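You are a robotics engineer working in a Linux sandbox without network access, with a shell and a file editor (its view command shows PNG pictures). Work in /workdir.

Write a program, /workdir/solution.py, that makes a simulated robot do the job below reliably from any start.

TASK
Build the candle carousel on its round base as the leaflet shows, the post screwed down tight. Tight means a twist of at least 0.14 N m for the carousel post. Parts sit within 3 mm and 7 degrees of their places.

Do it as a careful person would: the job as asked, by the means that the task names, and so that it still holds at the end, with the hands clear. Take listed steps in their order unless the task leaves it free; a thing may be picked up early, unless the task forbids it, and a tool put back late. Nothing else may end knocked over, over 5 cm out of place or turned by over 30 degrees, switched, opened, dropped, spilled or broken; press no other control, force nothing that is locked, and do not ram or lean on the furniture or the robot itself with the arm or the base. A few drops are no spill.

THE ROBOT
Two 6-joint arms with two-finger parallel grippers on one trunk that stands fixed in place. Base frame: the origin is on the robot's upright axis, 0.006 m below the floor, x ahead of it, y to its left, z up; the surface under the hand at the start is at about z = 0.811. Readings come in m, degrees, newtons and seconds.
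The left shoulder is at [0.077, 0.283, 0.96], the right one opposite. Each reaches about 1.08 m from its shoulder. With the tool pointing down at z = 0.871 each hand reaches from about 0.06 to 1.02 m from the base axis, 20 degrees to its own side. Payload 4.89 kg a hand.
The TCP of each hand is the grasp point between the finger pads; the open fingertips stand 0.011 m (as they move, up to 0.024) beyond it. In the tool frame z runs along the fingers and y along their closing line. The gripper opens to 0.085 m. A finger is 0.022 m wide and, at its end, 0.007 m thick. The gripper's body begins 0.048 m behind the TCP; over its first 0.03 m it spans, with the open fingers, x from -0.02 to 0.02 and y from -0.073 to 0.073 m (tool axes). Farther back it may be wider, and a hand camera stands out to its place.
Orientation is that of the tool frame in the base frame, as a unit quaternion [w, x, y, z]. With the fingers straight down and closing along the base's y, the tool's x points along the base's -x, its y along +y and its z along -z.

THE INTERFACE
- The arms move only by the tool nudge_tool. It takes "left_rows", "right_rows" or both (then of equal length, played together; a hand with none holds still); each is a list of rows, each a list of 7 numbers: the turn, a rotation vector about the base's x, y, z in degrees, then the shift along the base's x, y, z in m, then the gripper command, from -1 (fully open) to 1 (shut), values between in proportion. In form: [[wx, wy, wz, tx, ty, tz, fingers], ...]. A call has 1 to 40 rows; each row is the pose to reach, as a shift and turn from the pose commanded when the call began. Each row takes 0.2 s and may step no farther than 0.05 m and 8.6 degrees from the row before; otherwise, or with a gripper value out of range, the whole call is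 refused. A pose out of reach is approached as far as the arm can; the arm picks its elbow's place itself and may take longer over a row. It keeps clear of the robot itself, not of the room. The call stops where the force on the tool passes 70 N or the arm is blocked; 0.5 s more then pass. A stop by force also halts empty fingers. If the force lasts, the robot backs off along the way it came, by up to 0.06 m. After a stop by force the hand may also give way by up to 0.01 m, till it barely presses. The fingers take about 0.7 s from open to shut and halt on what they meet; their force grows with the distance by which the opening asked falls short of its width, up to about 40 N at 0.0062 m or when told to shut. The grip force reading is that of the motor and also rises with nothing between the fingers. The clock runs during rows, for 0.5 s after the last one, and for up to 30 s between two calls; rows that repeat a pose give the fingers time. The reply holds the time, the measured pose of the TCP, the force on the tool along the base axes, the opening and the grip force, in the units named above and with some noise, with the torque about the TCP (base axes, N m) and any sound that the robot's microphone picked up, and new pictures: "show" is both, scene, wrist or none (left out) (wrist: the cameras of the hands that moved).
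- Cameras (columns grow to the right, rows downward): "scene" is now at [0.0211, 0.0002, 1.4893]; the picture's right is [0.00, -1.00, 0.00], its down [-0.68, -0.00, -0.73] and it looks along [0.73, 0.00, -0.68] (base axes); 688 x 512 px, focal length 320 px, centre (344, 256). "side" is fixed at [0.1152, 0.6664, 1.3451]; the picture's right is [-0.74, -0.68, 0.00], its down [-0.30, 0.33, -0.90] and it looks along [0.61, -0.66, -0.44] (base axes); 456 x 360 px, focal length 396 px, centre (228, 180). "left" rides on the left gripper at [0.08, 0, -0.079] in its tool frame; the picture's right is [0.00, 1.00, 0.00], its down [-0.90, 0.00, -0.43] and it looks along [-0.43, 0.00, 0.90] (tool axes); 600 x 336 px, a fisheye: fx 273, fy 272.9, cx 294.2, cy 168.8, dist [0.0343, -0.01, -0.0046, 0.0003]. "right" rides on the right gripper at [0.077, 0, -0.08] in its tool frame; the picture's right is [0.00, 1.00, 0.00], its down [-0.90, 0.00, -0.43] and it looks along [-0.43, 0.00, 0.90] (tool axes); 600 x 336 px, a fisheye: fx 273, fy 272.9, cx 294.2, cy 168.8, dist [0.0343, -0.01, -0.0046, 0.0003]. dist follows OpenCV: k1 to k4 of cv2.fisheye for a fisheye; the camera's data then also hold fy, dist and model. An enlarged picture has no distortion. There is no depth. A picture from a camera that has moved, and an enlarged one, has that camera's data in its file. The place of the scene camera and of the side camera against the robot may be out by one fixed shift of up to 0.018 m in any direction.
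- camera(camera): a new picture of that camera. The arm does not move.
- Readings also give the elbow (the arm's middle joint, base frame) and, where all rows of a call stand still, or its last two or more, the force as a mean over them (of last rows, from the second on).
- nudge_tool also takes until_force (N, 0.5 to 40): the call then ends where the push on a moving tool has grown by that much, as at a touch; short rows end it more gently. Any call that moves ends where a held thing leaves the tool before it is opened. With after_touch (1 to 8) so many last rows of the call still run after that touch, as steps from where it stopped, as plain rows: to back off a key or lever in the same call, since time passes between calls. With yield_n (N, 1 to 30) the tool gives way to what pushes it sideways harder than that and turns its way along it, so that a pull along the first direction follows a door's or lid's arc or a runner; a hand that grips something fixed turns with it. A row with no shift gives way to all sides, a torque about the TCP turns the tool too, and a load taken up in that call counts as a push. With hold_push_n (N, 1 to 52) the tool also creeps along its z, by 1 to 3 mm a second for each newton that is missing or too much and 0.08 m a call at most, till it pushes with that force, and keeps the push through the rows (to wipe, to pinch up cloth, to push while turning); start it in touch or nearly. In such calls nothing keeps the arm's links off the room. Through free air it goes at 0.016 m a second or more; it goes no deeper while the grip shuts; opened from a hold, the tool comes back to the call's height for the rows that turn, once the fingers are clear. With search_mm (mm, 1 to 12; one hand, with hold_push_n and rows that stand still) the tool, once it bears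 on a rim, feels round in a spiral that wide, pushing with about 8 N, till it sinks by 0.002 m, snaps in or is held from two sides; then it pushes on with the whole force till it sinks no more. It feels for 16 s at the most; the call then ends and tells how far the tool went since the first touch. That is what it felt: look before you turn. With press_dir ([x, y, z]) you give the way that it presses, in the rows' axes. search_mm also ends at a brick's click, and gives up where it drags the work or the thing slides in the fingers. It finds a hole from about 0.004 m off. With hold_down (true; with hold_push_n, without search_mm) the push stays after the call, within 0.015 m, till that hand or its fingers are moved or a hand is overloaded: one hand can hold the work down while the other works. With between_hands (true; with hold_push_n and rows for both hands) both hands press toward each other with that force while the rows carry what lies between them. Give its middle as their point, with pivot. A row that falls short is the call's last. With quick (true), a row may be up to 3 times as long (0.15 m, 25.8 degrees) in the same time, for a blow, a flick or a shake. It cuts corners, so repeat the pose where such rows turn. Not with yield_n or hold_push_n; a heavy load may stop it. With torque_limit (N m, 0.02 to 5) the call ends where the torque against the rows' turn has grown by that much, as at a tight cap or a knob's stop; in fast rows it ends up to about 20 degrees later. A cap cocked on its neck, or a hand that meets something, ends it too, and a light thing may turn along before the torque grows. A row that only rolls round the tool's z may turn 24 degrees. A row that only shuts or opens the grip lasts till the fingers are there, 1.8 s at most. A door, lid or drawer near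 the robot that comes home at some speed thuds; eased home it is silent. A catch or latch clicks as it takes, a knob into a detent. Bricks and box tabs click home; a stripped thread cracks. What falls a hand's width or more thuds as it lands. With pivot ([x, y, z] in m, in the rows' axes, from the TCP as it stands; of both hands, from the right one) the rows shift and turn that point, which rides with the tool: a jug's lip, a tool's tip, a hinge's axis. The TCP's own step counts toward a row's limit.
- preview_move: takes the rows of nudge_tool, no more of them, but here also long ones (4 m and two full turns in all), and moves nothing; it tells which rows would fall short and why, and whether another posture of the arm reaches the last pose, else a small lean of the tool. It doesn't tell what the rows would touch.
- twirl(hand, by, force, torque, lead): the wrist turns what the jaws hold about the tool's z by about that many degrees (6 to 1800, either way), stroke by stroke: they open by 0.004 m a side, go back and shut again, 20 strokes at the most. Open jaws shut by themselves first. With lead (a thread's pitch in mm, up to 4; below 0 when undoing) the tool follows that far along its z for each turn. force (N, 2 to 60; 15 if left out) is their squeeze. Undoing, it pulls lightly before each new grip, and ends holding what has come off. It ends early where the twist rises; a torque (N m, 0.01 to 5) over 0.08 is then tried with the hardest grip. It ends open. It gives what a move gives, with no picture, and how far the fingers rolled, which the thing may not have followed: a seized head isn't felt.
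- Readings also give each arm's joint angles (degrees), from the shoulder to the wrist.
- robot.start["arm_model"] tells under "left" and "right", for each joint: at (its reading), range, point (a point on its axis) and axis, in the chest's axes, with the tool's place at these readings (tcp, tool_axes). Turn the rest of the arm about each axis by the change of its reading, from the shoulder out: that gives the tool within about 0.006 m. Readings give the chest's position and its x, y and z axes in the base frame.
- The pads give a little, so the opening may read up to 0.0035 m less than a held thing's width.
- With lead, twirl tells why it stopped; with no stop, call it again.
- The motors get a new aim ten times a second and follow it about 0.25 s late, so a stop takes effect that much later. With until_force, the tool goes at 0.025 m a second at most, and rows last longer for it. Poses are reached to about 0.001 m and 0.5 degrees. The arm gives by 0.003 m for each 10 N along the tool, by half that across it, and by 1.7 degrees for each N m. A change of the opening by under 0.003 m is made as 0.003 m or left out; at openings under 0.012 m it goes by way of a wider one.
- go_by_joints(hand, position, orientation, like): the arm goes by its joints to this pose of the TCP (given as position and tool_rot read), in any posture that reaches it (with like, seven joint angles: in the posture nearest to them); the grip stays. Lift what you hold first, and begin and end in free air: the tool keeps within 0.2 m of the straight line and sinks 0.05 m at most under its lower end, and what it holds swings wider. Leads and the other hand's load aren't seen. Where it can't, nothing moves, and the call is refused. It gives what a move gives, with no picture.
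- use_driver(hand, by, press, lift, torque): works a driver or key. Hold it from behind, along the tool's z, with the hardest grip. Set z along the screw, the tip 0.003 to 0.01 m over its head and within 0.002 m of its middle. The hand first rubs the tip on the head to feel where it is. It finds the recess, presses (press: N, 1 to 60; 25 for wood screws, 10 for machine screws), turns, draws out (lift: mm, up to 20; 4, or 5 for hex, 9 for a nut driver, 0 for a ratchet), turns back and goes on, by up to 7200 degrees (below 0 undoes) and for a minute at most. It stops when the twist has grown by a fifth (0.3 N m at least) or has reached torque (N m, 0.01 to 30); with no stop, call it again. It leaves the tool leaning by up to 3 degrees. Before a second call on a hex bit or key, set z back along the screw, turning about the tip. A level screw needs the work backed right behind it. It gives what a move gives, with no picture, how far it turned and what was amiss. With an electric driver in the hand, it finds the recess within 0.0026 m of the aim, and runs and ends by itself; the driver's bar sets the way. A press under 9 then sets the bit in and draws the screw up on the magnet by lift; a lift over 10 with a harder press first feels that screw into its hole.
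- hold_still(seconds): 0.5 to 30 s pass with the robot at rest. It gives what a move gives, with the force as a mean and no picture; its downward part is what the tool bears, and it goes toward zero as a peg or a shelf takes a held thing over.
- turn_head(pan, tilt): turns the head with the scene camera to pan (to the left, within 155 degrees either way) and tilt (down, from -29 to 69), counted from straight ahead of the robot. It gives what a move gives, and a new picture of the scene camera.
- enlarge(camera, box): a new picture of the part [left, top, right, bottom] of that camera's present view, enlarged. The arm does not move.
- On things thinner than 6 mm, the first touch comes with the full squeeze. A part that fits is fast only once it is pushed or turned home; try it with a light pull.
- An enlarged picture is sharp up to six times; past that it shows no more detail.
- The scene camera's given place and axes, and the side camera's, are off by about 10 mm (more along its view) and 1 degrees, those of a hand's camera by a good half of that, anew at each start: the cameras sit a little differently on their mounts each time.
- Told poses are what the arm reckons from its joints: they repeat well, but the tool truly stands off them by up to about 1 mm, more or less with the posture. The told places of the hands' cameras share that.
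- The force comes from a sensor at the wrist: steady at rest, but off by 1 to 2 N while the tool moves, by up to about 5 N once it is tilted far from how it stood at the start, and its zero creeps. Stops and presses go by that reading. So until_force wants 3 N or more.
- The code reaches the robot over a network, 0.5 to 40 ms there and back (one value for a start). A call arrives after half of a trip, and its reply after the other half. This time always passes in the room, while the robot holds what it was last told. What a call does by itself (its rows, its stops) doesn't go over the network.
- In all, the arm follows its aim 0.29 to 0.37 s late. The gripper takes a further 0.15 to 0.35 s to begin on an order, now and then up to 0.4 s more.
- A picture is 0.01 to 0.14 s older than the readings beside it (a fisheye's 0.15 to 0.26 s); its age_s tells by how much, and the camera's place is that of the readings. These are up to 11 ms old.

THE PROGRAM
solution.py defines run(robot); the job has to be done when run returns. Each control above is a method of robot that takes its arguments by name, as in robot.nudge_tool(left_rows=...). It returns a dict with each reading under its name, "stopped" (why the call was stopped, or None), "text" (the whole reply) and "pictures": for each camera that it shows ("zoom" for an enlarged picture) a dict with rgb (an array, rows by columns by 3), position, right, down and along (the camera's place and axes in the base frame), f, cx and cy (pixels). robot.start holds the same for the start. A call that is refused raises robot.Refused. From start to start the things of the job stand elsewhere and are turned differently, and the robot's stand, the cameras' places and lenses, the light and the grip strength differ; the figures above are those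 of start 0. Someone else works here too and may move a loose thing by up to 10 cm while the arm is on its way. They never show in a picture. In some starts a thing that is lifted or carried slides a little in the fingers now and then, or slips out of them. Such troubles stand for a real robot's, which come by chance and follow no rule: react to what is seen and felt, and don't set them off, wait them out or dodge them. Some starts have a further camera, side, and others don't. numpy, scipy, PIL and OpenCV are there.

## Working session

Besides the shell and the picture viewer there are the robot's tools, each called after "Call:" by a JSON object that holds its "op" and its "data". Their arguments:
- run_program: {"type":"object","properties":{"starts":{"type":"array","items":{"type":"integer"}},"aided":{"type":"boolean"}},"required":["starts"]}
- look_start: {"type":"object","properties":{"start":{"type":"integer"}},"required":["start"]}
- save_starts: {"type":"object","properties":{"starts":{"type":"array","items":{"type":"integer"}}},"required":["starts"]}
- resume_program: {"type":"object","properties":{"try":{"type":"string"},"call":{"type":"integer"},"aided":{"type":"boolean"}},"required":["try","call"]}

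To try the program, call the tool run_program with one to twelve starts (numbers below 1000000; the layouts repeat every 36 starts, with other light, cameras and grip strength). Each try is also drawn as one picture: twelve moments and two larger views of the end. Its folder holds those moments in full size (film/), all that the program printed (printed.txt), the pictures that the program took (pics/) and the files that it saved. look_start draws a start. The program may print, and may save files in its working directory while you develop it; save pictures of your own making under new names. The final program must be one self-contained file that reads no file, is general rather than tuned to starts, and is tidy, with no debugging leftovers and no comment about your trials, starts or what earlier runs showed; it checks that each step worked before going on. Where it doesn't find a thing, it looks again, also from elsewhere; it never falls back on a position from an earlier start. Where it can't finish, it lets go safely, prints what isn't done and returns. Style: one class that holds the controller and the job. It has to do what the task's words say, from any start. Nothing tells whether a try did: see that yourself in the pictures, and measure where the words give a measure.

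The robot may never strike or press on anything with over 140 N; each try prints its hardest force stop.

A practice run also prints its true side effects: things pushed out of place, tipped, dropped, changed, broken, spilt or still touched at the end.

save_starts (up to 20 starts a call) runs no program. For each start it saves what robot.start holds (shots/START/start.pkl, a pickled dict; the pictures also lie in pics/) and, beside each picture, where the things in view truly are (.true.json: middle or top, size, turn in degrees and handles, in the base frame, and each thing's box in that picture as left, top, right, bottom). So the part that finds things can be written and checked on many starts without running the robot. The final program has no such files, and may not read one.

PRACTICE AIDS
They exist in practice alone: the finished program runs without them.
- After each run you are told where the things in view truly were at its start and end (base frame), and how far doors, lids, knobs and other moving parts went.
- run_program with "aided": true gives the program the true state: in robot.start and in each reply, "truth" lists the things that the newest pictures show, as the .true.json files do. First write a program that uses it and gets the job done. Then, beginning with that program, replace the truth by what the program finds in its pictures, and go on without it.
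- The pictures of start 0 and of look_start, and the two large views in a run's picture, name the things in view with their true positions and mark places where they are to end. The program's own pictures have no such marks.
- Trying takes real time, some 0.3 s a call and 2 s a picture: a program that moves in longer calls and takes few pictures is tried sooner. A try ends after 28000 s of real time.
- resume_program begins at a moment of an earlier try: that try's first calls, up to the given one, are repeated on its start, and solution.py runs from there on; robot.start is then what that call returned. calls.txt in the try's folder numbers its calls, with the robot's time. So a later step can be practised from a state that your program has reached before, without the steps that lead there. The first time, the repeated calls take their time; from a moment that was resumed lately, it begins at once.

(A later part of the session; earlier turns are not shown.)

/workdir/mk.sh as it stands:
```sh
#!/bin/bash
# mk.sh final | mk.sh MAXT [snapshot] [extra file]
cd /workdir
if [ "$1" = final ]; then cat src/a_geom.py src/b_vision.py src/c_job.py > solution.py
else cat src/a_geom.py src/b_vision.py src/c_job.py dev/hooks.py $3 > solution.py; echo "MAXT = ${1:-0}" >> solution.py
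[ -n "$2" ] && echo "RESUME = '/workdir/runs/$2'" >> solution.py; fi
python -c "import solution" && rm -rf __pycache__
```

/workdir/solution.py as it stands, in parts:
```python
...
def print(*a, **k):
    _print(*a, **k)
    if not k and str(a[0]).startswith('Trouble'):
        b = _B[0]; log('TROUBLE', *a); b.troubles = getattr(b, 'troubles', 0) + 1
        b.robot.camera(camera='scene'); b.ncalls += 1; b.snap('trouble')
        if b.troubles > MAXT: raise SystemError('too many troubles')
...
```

```bash
cd /workdir && sed -n 470,920p src/c_job.py
```

```text
        self.find_base('scene', [view])
        for kind in FURNITURE:
            best = self.guesses([view], kind, [spin(turn) for turn in steps(30 * DEG, 3 * DEG)])
            for thing in (thing for thing in itertools.islice(best, 1) if thing.score > 0.3):
                search([view], [thing], freedom(14, 0, 0, 4), ())
                self.furniture.append(thing)
        self.take_stock(wanted)
        places = [middle_of(part) * (1, 1, 0) + self.table * UP for part in self.parts()]
        spots = np.vstack([np.linspace(places[0], place, 30) for place in places])
        self.plain_spots = spots[np.abs(sample(edge_field(view, 4), project(view, spots)[0])).max(1) < 0.25]

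    def sight_base(self, camera, doubt):
        """The base as one view alone shows it, with the view."""
        base = self.built[0]
        view = self.look(camera, skin_of([base]), doubt * MM)
        if not self.measure([view], [base], freedom(doubt, doubt / 2, 0, 8), freedom(2 * doubt, doubt, 0, 45)):
            raise Trouble(f'the {camera} camera does not show the base')
        fit([view], [base], freedom(20, 20, 5, 5), self.screens([base]))
        return view

    def calibrate(self, hand):
        """Finds how the hand's camera truly sits, from four views of the base."""
        base, side = self.built[0], SIDE[hand]
        cameras, sightings, residual = [], [], 0.0
        for (aside, lean), doubt in zip(((0, 0), (65, 22), (-60, 0), (0, 32)), (50, 25, 15, 15)):
            self.face(hand, middle_of(base), 180 - side * aside, lean, 0.28)
            view = self.sight_base(hand, doubt)
            cameras.append(view.pose @ inverse(self.correction[hand]))
            sightings.append(cameras[-1] @ inverse(view.pose) @ base.pose)
            self.correction[hand], base.pose, residual = hand_eye(cameras, sightings)
        if residual > 1.6 * MM:
            self.correction[hand] = np.eye(4)
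            raise Trouble(f'the views of the {hand} camera disagree')

    def get_bearings(self):
        """Finds everything roughly, calibrates the cameras, and finds everything again."""
        for hand in HANDS:
            if not self.built and self.tool(hand)[2, 3] < 1.16:
                self.move(hand, frame((-0.03, 0, 1.18 - self.tool(hand)[2, 3])) @ self.tool(hand))
        self.park()
        self.built = []
        self.survey(())
        base = self.built[0]
        view = self.sight_base('scene', 20)
        base_to_camera = inverse(base.pose) @ view.pose
        self.calibrate('right')
        self.calibrate('left')
        self.correction['scene'] = inverse(told_pose(self.lenses['scene'])) @ base.pose @ base_to_camera
        self.table = base.pose[2, 3]
        self.park()
        self.survey(LEAFLET)

    def watch(self, hand, target, work):
        """Takes an idle hand's camera to where it sees the target while the other hand is at the work poses."""
        arms = [thing for tool in work for thing in self.arm(OTHER[hand], tool)]
        cloud, middle = self.obstacles(more=arms), apply(self.built[0].pose, 0.11 * UP)
        spots = target + lattice(*[(-0.012, 0.012)] * 2, (0.002, 0.02))
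        own_ray = unit(self.eye(OTHER[hand], work[0])[:3, 3] - target)

        def merit(tool):
            eye = self.eye(hand, tool)
            if angle_between(eye[:3, 2], unit(middle - eye[:3, 3])) > 8 * DEG or self.room(hand, tool, cloud) < 0.03:
                return -np.inf
            ray = eye[:3, 3] - target
            effort = length((tool - self.tool(hand))[:3, 3])
            return (2 * in_sight(spots, eye[:3, 3], [*arms[:7], *self.built]).mean() - 2 * length(ray)
                    + min(length(np.cross(unit(ray), own_ray)), 0.8) - 0.3 * (effort > 0) - 0.3 * effort)

        tools = [self.viewpoint(hand, middle, *place) for place in lattice(AROUND, (20 * DEG, 38 * DEG), (0.34, 0.42))]
        for tool in sorted([self.tool(hand), *tools], key=merit, reverse=True)[:6]:
            if merit(tool) > -np.inf and self.best_route(hand, tool)[1] > 0.01:
                self.set_fingers(hand, FULL_OPENING)
                self.travel(hand, tool)
                return hand
        self.travel(hand, self.parking(hand))
        return 'scene'

    # ----------------------------------------------------------------------------------------------- gripping

    def awkwardness(self, hand, place, grip, cloud, headroom=0.0):
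        """How cramped a grip is, where the hand must also back off and rise by the headroom; infinite if it can't.
        Poses that were tried in vain count as awkward too."""
        tool = place @ grip.pose
        poses, gaps = (tool, tool @ rise(-STAND_OFF), rise(headroom) @ tool), np.full(3, np.inf)
        joints = [posture(hand, pose) for pose in poses]
        if not all(joints):
            return np.inf
        for pose in poses[:2]:
            gaps = np.minimum(gaps, self.gaps(hand, pose, cloud, grip.opening))
            if gaps.min() < MM:
                return np.inf
        cramp = (np.maximum(1 - gaps / (0.006, 0.018, 0.035), 0) ** 2).sum()
        repeats = sum(length((tool - old)[:3, 3]) < 0.02 and np.abs(tool - old).max() < 0.35 for old in self.tried)
        return 3 * cramp + max(each.strain for each in joints) + 0.1 * abs(joints[0].roll) + repeats

    def best_turn(self, hand, place, grip, cloud, headroom, turns=AROUND):
        """The least awkward turn of a grip round the place's axis: its awkwardness, and the turned grip."""
        grips = [moved(grip, spin(turn + bearing(place[2, :3])) @ grip.pose) for turn in turns]
        costs = [self.awkwardness(hand, place, each, cloud, headroom) for each in grips]
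        return min(costs), grips[int(np.argmin(costs))]

    def approach(self, hand, thing, grip):
        """Brings the open fingers round a thing, after a last look at it from close by."""
        self.tried.append(thing.pose @ grip.pose)
        self.make_room(hand, [thing.pose @ grip.pose])
        self.set_fingers(hand, grip.opening)
        self.travel(hand, thing.pose @ grip.pose @ rise(-STAND_OFF))
        if not (self.find_carousel(hand) if thing in self.built else self.find_again(hand, thing)):
            raise Trouble(f'the {thing.kind} is not where it was')
        goal = thing.pose @ grip.pose
        change = inverse(self.tool(hand)) @ goal @ rise(-STAND_OFF)
        if length(change[:3, 3]) > 0.045 or length(turn_of(change)) > 50 * DEG:
            raise Trouble(f'the {thing.kind} has been moved')
        self.engaged.add(hand)
        self.move(hand, goal @ rise(-STAND_OFF))
        if self.move(hand, goal @ rise(-6 * MM), step=5 * MM, until_force=5):
            if self.move(hand, goal, step=1.5 * MM, until_force=5):
                return
        if length((goal - self.tool(hand))[:3, 3]) > 4 * MM:
            raise Trouble(f'the fingers met something on their way round the {thing.kind}')
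        self.move(hand, rise(1.5 * MM) @ self.tool(hand))

    def clasp(self, hand, grip):
        self.set_fingers(hand, 0.0)
        if not max(grip.width - 5 * MM, 1.5 * MM) < self.width(hand) < grip.width + 2.5 * MM:
            raise Trouble(f'the {hand} hand did not get its grip')

    def release(self, hand, opening):
        self.load[hand] = None
        self.set_fingers(hand, opening)
        self.move(hand, self.tool(hand) @ rise(-STAND_OFF), step=0.012, rest=2)
        self.engaged.discard(hand)

    def pick_up(self, hand, part, grip):
        self.approach(hand, part, grip)
        self.clasp(hand, grip)
        part.in_hand, part.grip, self.load[hand] = inverse(self.tool(hand)) @ part.pose, grip, part
        part.attitude = frame(-np.r_[middle_of(part)[:2], lowest([part])]) @ part.pose
        self.move(hand, rise(0.045) @ self.tool(hand), step=8 * MM)
        self.check_load(hand)

    def check_load(self, hand):
        part = self.load[hand]
        if part and self.width(hand) < 1.5 * MM:
            self.load[hand] = None
            self.loose.remove(part)
            raise Trouble(f'the {part.kind} slipped out of the fingers')

    def over(self, hand, place, height):
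        """The tool pose that has the held part in line with a place, so high above it."""
        part = self.load[hand]
        upright = frame(apply(place, height * UP), swing(part.pose[:3, 2], place[:3, 2]))
        return upright @ frame(-part.pose[:3, 3]) @ self.tool(hand)

    def resting_poses(self, hand):
        """Tool poses, best first, that leave the held part on a free spot where it is easy to take again:
        upright, or else lying as it was taken."""
        part = self.load[hand]
        held, cloud = moved(part.grip, inverse(part.in_hand)), self.obstacles([part])
        spots, options = [], []
        for spot in sorted(self.plain_spots, key=lambda spot: -gap_to(moved(part, frame(spot)), cloud, 0.1)):
            if all(length(spot - other) > 0.05 for other in spots):
                spots.append(spot)
        for spot, turn, attitude in itertools.product(spots[:7], AROUND[::2], (np.eye(4), part.attitude)):
            resting = moved(part, frame(spot + 2 * MM * UP) @ spin(turn) @ attitude)
            gap, cost = gap_to(resting, cloud, 0.05), self.awkwardness(hand, resting.pose, held, cloud, 0.04)
            if gap > 0.01 and cost < np.inf:
                retaking = [self.best_turn(hand, resting.pose, grip, cloud, 0.05, AROUND[::6])[0]
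                            for grip in LEAFLET[part.kind].handiest]
                options.append((cost + min(*retaking, 10) + 2 * tilt_of(resting) - 40 * gap, resting.pose @ held.pose))
        return [tool for _, tool in sorted(options, key=lambda option: option[0])[:8]]

    def set_down(self, hand):
        """Lowers the held part onto a free spot of the table, or else onto what is under it, and lets go."""
        part = self.load[hand]
        for tool in self.resting_poses(hand):
            if self.best_route(hand, rise(0.03) @ tool)[1] > 0:
                self.travel(hand, rise(0.03) @ tool)
                break
        self.move(hand, rise(self.table - part.pose[2, 3] - 0.02) @ self.tool(hand), step=1.5 * MM, until_force=4)
        self.release(hand, part.grip.opening)

    def let_go(self):
        for hand in sorted(self.engaged):
            if self.load[hand] and self.width(hand) > 1.5 * MM:
                self.set_down(hand)
            else:
                self.release(hand, min(max(self.opening[hand], self.width(hand) + 0.013), FULL_OPENING))

    # ------------------------------------------------------------------------------------------------ building

    def plan(self, kind):
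        """Chooses the part, seat, hand and grip that are least awkward; lying parts and far seats come first.
        A grip that cannot seat the part is the last choice: it serves to put the part down somewhere better."""
        step, cloud = LEAFLET[kind], self.obstacles()
        carrier = self.piece(step.carrier)
        seats = sorted(self.free_seats(kind), key=lambda at: -length((carrier.pose @ at)[:3, 3] - shoulder_of('left')))
        parts = sorted((thing for thing in self.loose if thing.kind == kind), key=tilt_of, reverse=True)
        best = Record(cost=np.inf)

        @functools.cache
        def seating(hand, rank, order):
            grip = step.grips[rank]
            cost = self.best_turn(hand, carrier.pose @ seats[order], grip, cloud, step.entry + 0.03)[0]
            return min(cost + 0.6 * order, 20 + 10 * grip.pose[2, 2])

        for part, (rank, grip), hand in itertools.product(parts, enumerate(step.grips), HANDS):
            cost = 0.15 * rank + 0.5 * length(middle_of(part) - shoulder_of(hand)) - 2 * tilt_of(part)
            if cost < best.cost:
                taking, turned_grip = self.best_turn(hand, part.pose, grip, cloud, 0.05)
                for order, seat in enumerate(seats):
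                    if cost + taking + 0.6 * order < best.cost:
                        total = cost + taking + seating(hand, rank, order)
                        if total < best.cost:
                            best = Record(cost=total, part=part, seat=seat, hand=hand, grip=turned_grip)
        if best.cost == np.inf:
            raise Trouble(f'there is no {kind} that a hand can take')
        return best

    def compare(self, hand, observer, part, carrier):
        """Measures a part and its carrier from two sides; the carrier first brings the two cameras into line."""
        group = self.fixed_to(carrier.kind)
        own, other = self.look(hand, skin_of([part]), 0.045), self.look(observer, skin_of([part, *group]), 0.012)
        if not self.measure([other], group, freedom(5, 3, 0, 4), freedom(15, 3, 0, carrier.shape.any_turn)):
            self.find_carousel(observer)
            raise Trouble(f'the {carrier.kind} is not where it was')
        carrier_to_camera = inverse(carrier.pose) @ other.pose
        search([own], group, freedom(5, 4, 0), self.screens(group))
        other.pose, other.slack = carrier.pose @ carrier_to_camera, MM
        fit([own, other], group, freedom(2, 2, 1, 2), self.screens(group))
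        self.follow(carrier)
        other.slack, turn = 0.2 * MM, min(part.shape.any_turn, 3)
        if not self.measure([own, other], [part], freedom(5, 6, 2, turn), freedom(14, 12, 14, turn)):
            raise Trouble(f'the {part.kind} is not where it should be')
        if self.load[hand]:
            part.in_hand = inverse(self.tool(hand)) @ part.pose

    def line_up(self, hand, observer, carrier, seat, entry):
        """Brings the held part to just above where it meets its carrier, looking again after any larger correction."""
        part = self.load[hand]
        for _ in range(4):
            self.check_load(hand)
            self.compare(hand, observer, part, carrier)
            place = carrier.pose @ seat
            off = inverse(place) @ part.pose
            goal = self.over(hand, place, entry + 3 * MM)
            if length(off[:2, 3]) > 2 * MM:
                self.move(hand, self.over(hand, place, max(off[2, 3], entry + 8 * MM)), step=5 * MM, turn_step=3 * DEG)
            self.settle(hand, goal, apply(place, entry * UP))
            if length(off[:2, 3]) < MM and length(off[:2, 2]) < DEG and off[2, 3] < entry + 10 * MM:
                return

    def lower(self, hand, place, entry):
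        """Lowers the held part by touch. Gives the height above its seat at which it came to bear."""
        legs = [(entry - 4 * MM, 0.8 * MM, 4), (4 * MM, 3 * MM, 6), (-6 * MM, 0.8 * MM, 4)]
        for height, step, force in legs if entry > SHORT_ENTRY else legs[2:]:
            if not self.move(hand, self.over(hand, place, height), step=step, until_force=force):
                break
        self.check_load(hand)
        return (inverse(place) @ self.load[hand].pose)[2, 3]

    def feel_home(self, hand, place, entry, reach):
        """Lowers the held part, and while it catches at the entry tries again close by. True if it went home."""
        height = entry + 2 * MM
        for aside in [*np.zeros((2, 3)), *circle(reach, 0, 4)]:
            aim = place @ frame(aside)
            self.settle(hand, self.over(hand, aim, height + MM), apply(aim, entry * UP))
            height = self.lower(hand, aim, entry)
            if abs(height - entry) > 3.5 * MM:
                break
        return -3.5 * MM < height < 2 * MM

    def insert(self, hand, seat):
        """Carries the held part to its seat and lowers it home. Gives the camera that watches."""
        part = self.load[hand]
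        step = LEAFLET[part.kind]
        carrier, hover = self.piece(step.carrier), step.entry + 0.02
        place, held = carrier.pose @ seat, moved(part.grip, inverse(part.in_hand))
        cost, grip = self.best_turn(hand, place, held, self.obstacles([part]), hover)
        if cost == np.inf:
            raise Trouble(f'the {part.kind} cannot be seated as it is held')
        work = [place @ rise(hover) @ grip.pose, place @ grip.pose, place @ grip.pose @ rise(-STAND_OFF)]
        self.tried.append(work[1])
        self.make_room(hand, work)
        self.travel(hand, work[0])
        observer = self.watch(OTHER[hand], apply(place, step.entry * UP), work)
        for reach in (0.6 * MM, 1.2 * MM, 0.6 * MM):
            self.line_up(hand, observer, carrier, seat, step.entry)
            if self.feel_home(hand, carrier.pose @ seat, step.entry, reach):
                if step.entry < SHORT_ENTRY:
                    self.compare(hand, observer, part, carrier)
                if (inverse(carrier.pose @ seat) @ part.pose)[2, 3] < 3 * MM:
                    return observer
            self.move(hand, self.over(hand, carrier.pose @ seat, step.entry + 8 * MM), step=5 * MM, rest=2)
        raise Trouble(f'the {part.kind} does not go home')

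    def add(self, kind):
        """Puts one more part of a kind in its place."""
        if not self.free_seats(kind):
            return
        plan = self.plan(kind)
        self.pick_up(plan.hand, plan.part, plan.grip)
        try:
            observer = self.insert(plan.hand, plan.seat)
        except Trouble:
            if not self.load[plan.hand]:
                raise
            observer = self.insert(plan.hand, plan.seat)
        self.release(plan.hand, plan.grip.opening)
        self.compare(plan.hand, observer, plan.part, self.piece(LEAFLET[kind].carrier))
        if not self.count_in(plan.part, plan.seat):
            raise Trouble(f'the {kind} does not sit in its place')

    def run_down(self):
        """Spins the post down its thread by the top of its rod."""
        post, cloud = self.piece('post'), self.obstacles()
        options = [(*self.best_turn(hand, post.pose, ROD_GRIPS[0], cloud, 0), hand) for hand in HANDS]
        _, grip, hand = min(options, key=lambda option: option[0] + length((self.tool(option[2]) - post.pose)[:2, 3]))
        self.make_room(hand, [post.pose @ spin(turn) @ grip.pose for turn in steps(120 * DEG, 30 * DEG)])
        self.approach(hand, post, grip)
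        self.clasp(hand, grip)
        self.move(hand, self.tool(hand) @ spin(80 * DEG), hold_push_n=4)
        left = 360 * THREAD_TURNS - 80 - STROKE / DEG
        while left > 30:
            reply = self.call('twirl', hand=hand, by=left, force=40, lead=THREAD_PITCH_MM)
            left = 0 if reply['stopped'] else left - max(reply['fingers rolled'], 60)
        self.release(hand, grip.opening)
        self.post_sunk = THREAD_TURNS * THREAD_PITCH_MM * MM
        self.follow(post.carrier)
        self.find_carousel(hand)

    def moment(self, hand, count=1):
        """The torque on the hand about the post's axis, as a mean of so many readings."""
        post = self.piece('post').pose
        lever = (self.tool(hand) - post)[:3, 3]
        replies = [self.readings, *(self.call('hold_still', seconds=0.5) for _ in range(count - 1))]
        return np.mean([reply[f'{hand}_torque'] + np.cross(lever, reply[f'{hand}_wrist_force'])
                        for reply in replies], 0) @ post[:3, 2]

    def plan_tightening(self):
        """A grip on the post's foot with room for a stroke, and a candle cup for the other hand to straddle."""
        base, post, cloud = self.built[0], self.piece('post'), self.obstacles()
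        sweep = [post.pose @ spin(share * STROKE) for share in (0, 0.5, 1)]
        options = []
        for hand, grip, turn in itertools.product(HANDS, FOOT_GRIPS, AROUND):
            grip = moved(grip, spin(turn) @ grip.pose)
            cost = max(self.awkwardness(hand, place, grip, cloud) for place in sweep)
            options.append(Record(cost=cost + SIDE[hand] * (sweep[1] @ grip.pose)[1, 2], hand=hand, grip=grip))
        holds = [moved(grip, frame(cup * MM) @ spin(bearing(cup) + turn) @ grip.pose)
                 for cup in CUPS for grip in CUP_FORKS for turn in steps(60 * DEG, 15 * DEG)]
        for option in sorted(options, key=lambda option: option.cost)[:8]:
            tools = [place @ option.grip.pose @ rise(-back) for place in sweep for back in (0, STAND_OFF)]
            cloud = self.obstacles(more=[thing for tool in tools for thing in self.arm(option.hand, tool)])
            costs = [self.awkwardness(OTHER[option.hand], base.pose, hold, cloud) for hold in holds]
            if option.cost + min(costs) < np.inf:
                return option.hand, option.grip, holds[int(np.argmin(costs))]
        raise Trouble('the hands have no room to tighten the post')

    def stroke(self, hand, grip):
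        """Winds back, grips the foot and turns it in small steps. Gives the twist after each step."""
        post = self.piece('post').pose
        tools = [post @ spin(turn) @ grip.pose for turn in np.linspace(STROKE, 0, 11)]
        self.move(hand, tools[-1], rest=2)
        idle_at_end = self.moment(hand, 2)
        self.play(hand, tools[::-1] + tools[:1] * 2)
        idle = np.linspace(self.moment(hand, 2), idle_at_end, len(tools))
        self.clasp(hand, grip)
        twists = []
        for tool, zero in zip(tools[1:], idle[1:]):
            self.move(hand, tool, turn_step=3 * DEG, rest=2)
            twists.append(self.moment(hand) - zero)
            if twists[-1] > TWIST_LIMIT:
                break
        self.set_fingers(hand, grip.opening)
        return np.array(twists)

    def tighten(self):
        """Turns the post by its thick foot, while the other hand's fingers stand loosely round a thin candle cup and
        keep the base from turning. It is tight after two strokes that end at the twist's limit; a stroke in which
        the fingers slip round the foot with enough twist counts half."""
        hand, grip, hold = self.plan_tightening()
        helper, firm_strokes = OTHER[hand], 0
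        self.approach(helper, self.built[0], hold)
        self.set_fingers(helper, hold.width + 2.5 * MM)
        self.approach(hand, self.piece('post'), grip)
        for _ in range(MOST_STROKES):
            twists = self.stroke(hand, grip)
            firm_strokes += 1 if twists.max() > TWIST_LIMIT else 0.5 * ((twists > TWIST_ENOUGH).sum() >= 3)
            if firm_strokes >= 2:
                self.release(hand, grip.opening)
                return self.release(helper, hold.opening)
        raise Trouble('the post does not come tight')

    def inspect(self):
        """Looks the carousel over with the hands clear of it. Pieces that no camera shows are taken off the list."""
        unseen = self.built[2:]
        for camera in ('scene', *HANDS):
            self.park()
            if unseen and camera in HANDS:
                self.face(camera, apply(self.built[0].pose, 0.11 * UP), 180 - 50 * SIDE[camera], 30, 0.36)
            if unseen and self.find_carousel(camera):
                view = self.look(camera, skin_of(self.built), 0.01)
                unseen = [part for part in unseen
                          if not self.measure([view], [part], freedom(2, 1, 3, part.shape.any_turn))]
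        self.park()
        if unseen:
            self.built = [thing for thing in self.built if thing not in unseen]
            self.done = min(index for index, task in enumerate(self.tasks()) if task.kinds == (unseen[0].kind,))
            raise Trouble(f'the {unseen[0].kind} is no longer in its place')

    def tasks(self):
        """The whole job in the leaflet's order, each task with the kinds of part to look for if it goes wrong."""
        def task(name, action, *kinds):
            return Record(name=name, do=functools.partial(action, *kinds), kinds=kinds)

        adding = [task(f'fit {kind} {number + 1} of {len(step.seats)}', self.add, kind)
                  for kind, step in LEAFLET.items() for number in range(len(step.seats))]
        return [task('find the parts', self.get_bearings), adding[0], task('screw the post down', self.run_down),
                task('tighten the post', self.tighten), *adding[1:], task('check the carousel', self.inspect)]

    def build(self):
        """Works through the tasks. After any trouble it lets go, looks at the table afresh and tries again."""
        tasks, setbacks, in_a_row = self.tasks(), 0, 0
        while self.done < len(tasks) and setbacks < MOST_SETBACKS and in_a_row < MOST_SETBACKS_IN_A_ROW:
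            try:
                if in_a_row and self.done:
                    self.let_go()
                    self.take_stock(tasks[self.done].kinds, in_a_row - 1)
                self.perform(tasks[self.done])
                in_a_row = 0
            except Trouble as trouble:
                print(f'Trouble: {trouble}.')
                setbacks, in_a_row = setbacks + 1, in_a_row + 1
        if self.done == len(tasks):
            return print('The carousel is built.')
        try:
            self.let_go()
            self.park()
        except Trouble as trouble:
            print(f'Trouble: {trouble}.')
        print('Not done:', '; '.join(task.name for task in tasks[self.done:]))

    def perform(self, task):
        task.do()
        self.done, self.tried = self.done + 1, []


def run(robot):
    CarouselBuilder(robot).build()
```

```bash
cd /workdir && ./mk.sh final && python - <<'E'
import ast,re,collections
src=open('solution.py').read()
t=ast.parse(src)
words=collections.Counter(re.findall(r'[A-Za-z_]\w*',src))
for n in ast.walk(t):
    if isinstance(n,(ast.FunctionDef,ast.ClassDef)) and words[n.name]<2: print('unused def',n.name)
    if isinstance(n,(ast.Import,ast.ImportFrom)):
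        for a in n.names:
            if words[(a.asname or a.name)]<2: print('unused import',a.name)
for n in t.body:
    if isinstance(n,ast.Assign):
        for m in ast.walk(n.targets[0]):
            if isinstance(m,ast.Name) and words[m.id]<2: print('unused const',m.id)
for f in ast.walk(t):
    if isinstance(f,ast.FunctionDef):
        st={m.id for m in ast.walk(f) if isinstance(m,ast.Name) and isinstance(m.ctx,ast.Store)}|{a.arg for a in f.args.args}
        ld={m.id for m in ast.walk(f) if isinstance(m,ast.Name) and isinstance(m.ctx,ast.Load)}
        u=st-ld-{'_','self'}
        if u: print(f.name,'unused locals',u)
E
grep -n "open(\|imread\|pickle\|print(\|truth\|import " solution.py; head -30 solution.py; wc solution.py
```

```text
unused def run
9:import functools
10:import itertools
12:import cv2
13:import numpy as np
14:from scipy.optimize import least_squares
15:from scipy.spatial.transform import Rotation
1597:                print(f'Trouble: {trouble}.')
1600:            return print('The carousel is built.')
1605:            print(f'Trouble: {trouble}.')
1606:        print('Not done:', '; '.join(task.name for task in tasks[self.done:]))
"""Builds the candle carousel in the leaflet's order: post, platform, trees, sleeve, candles, fan wheel.

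Things are found and measured by fitting their outlines to enlarged pictures; the cameras are first calibrated
on the carousel's base. Grips and paths are chosen against a model of the arms and of all that was seen. Each part
is lined up over its place by eye, lowered by touch, and looked at again once the hand has left it.

Poses are 4 x 4 matrices in the base frame. Lengths are in metres, except in the shape tables (millimetres).
"""
import functools
import itertools

import cv2
import numpy as np
from scipy.optimize import least_squares
from scipy.spatial.transform import Rotation

MM = 0.001
DEG = np.pi / 180
UP = np.array([0.0, 0.0, 1.0])
HANDS = ('left', 'right')
OTHER = {'left': 'right', 'right': 'left'}
SIDE = {'left': 1, 'right': -1}
FULL_OPENING = 0.085


class Record:
    """Named values."""

    def __init__(self, **values):
        vars(self).update(values)
 1614 10248 85436 solution.py
```

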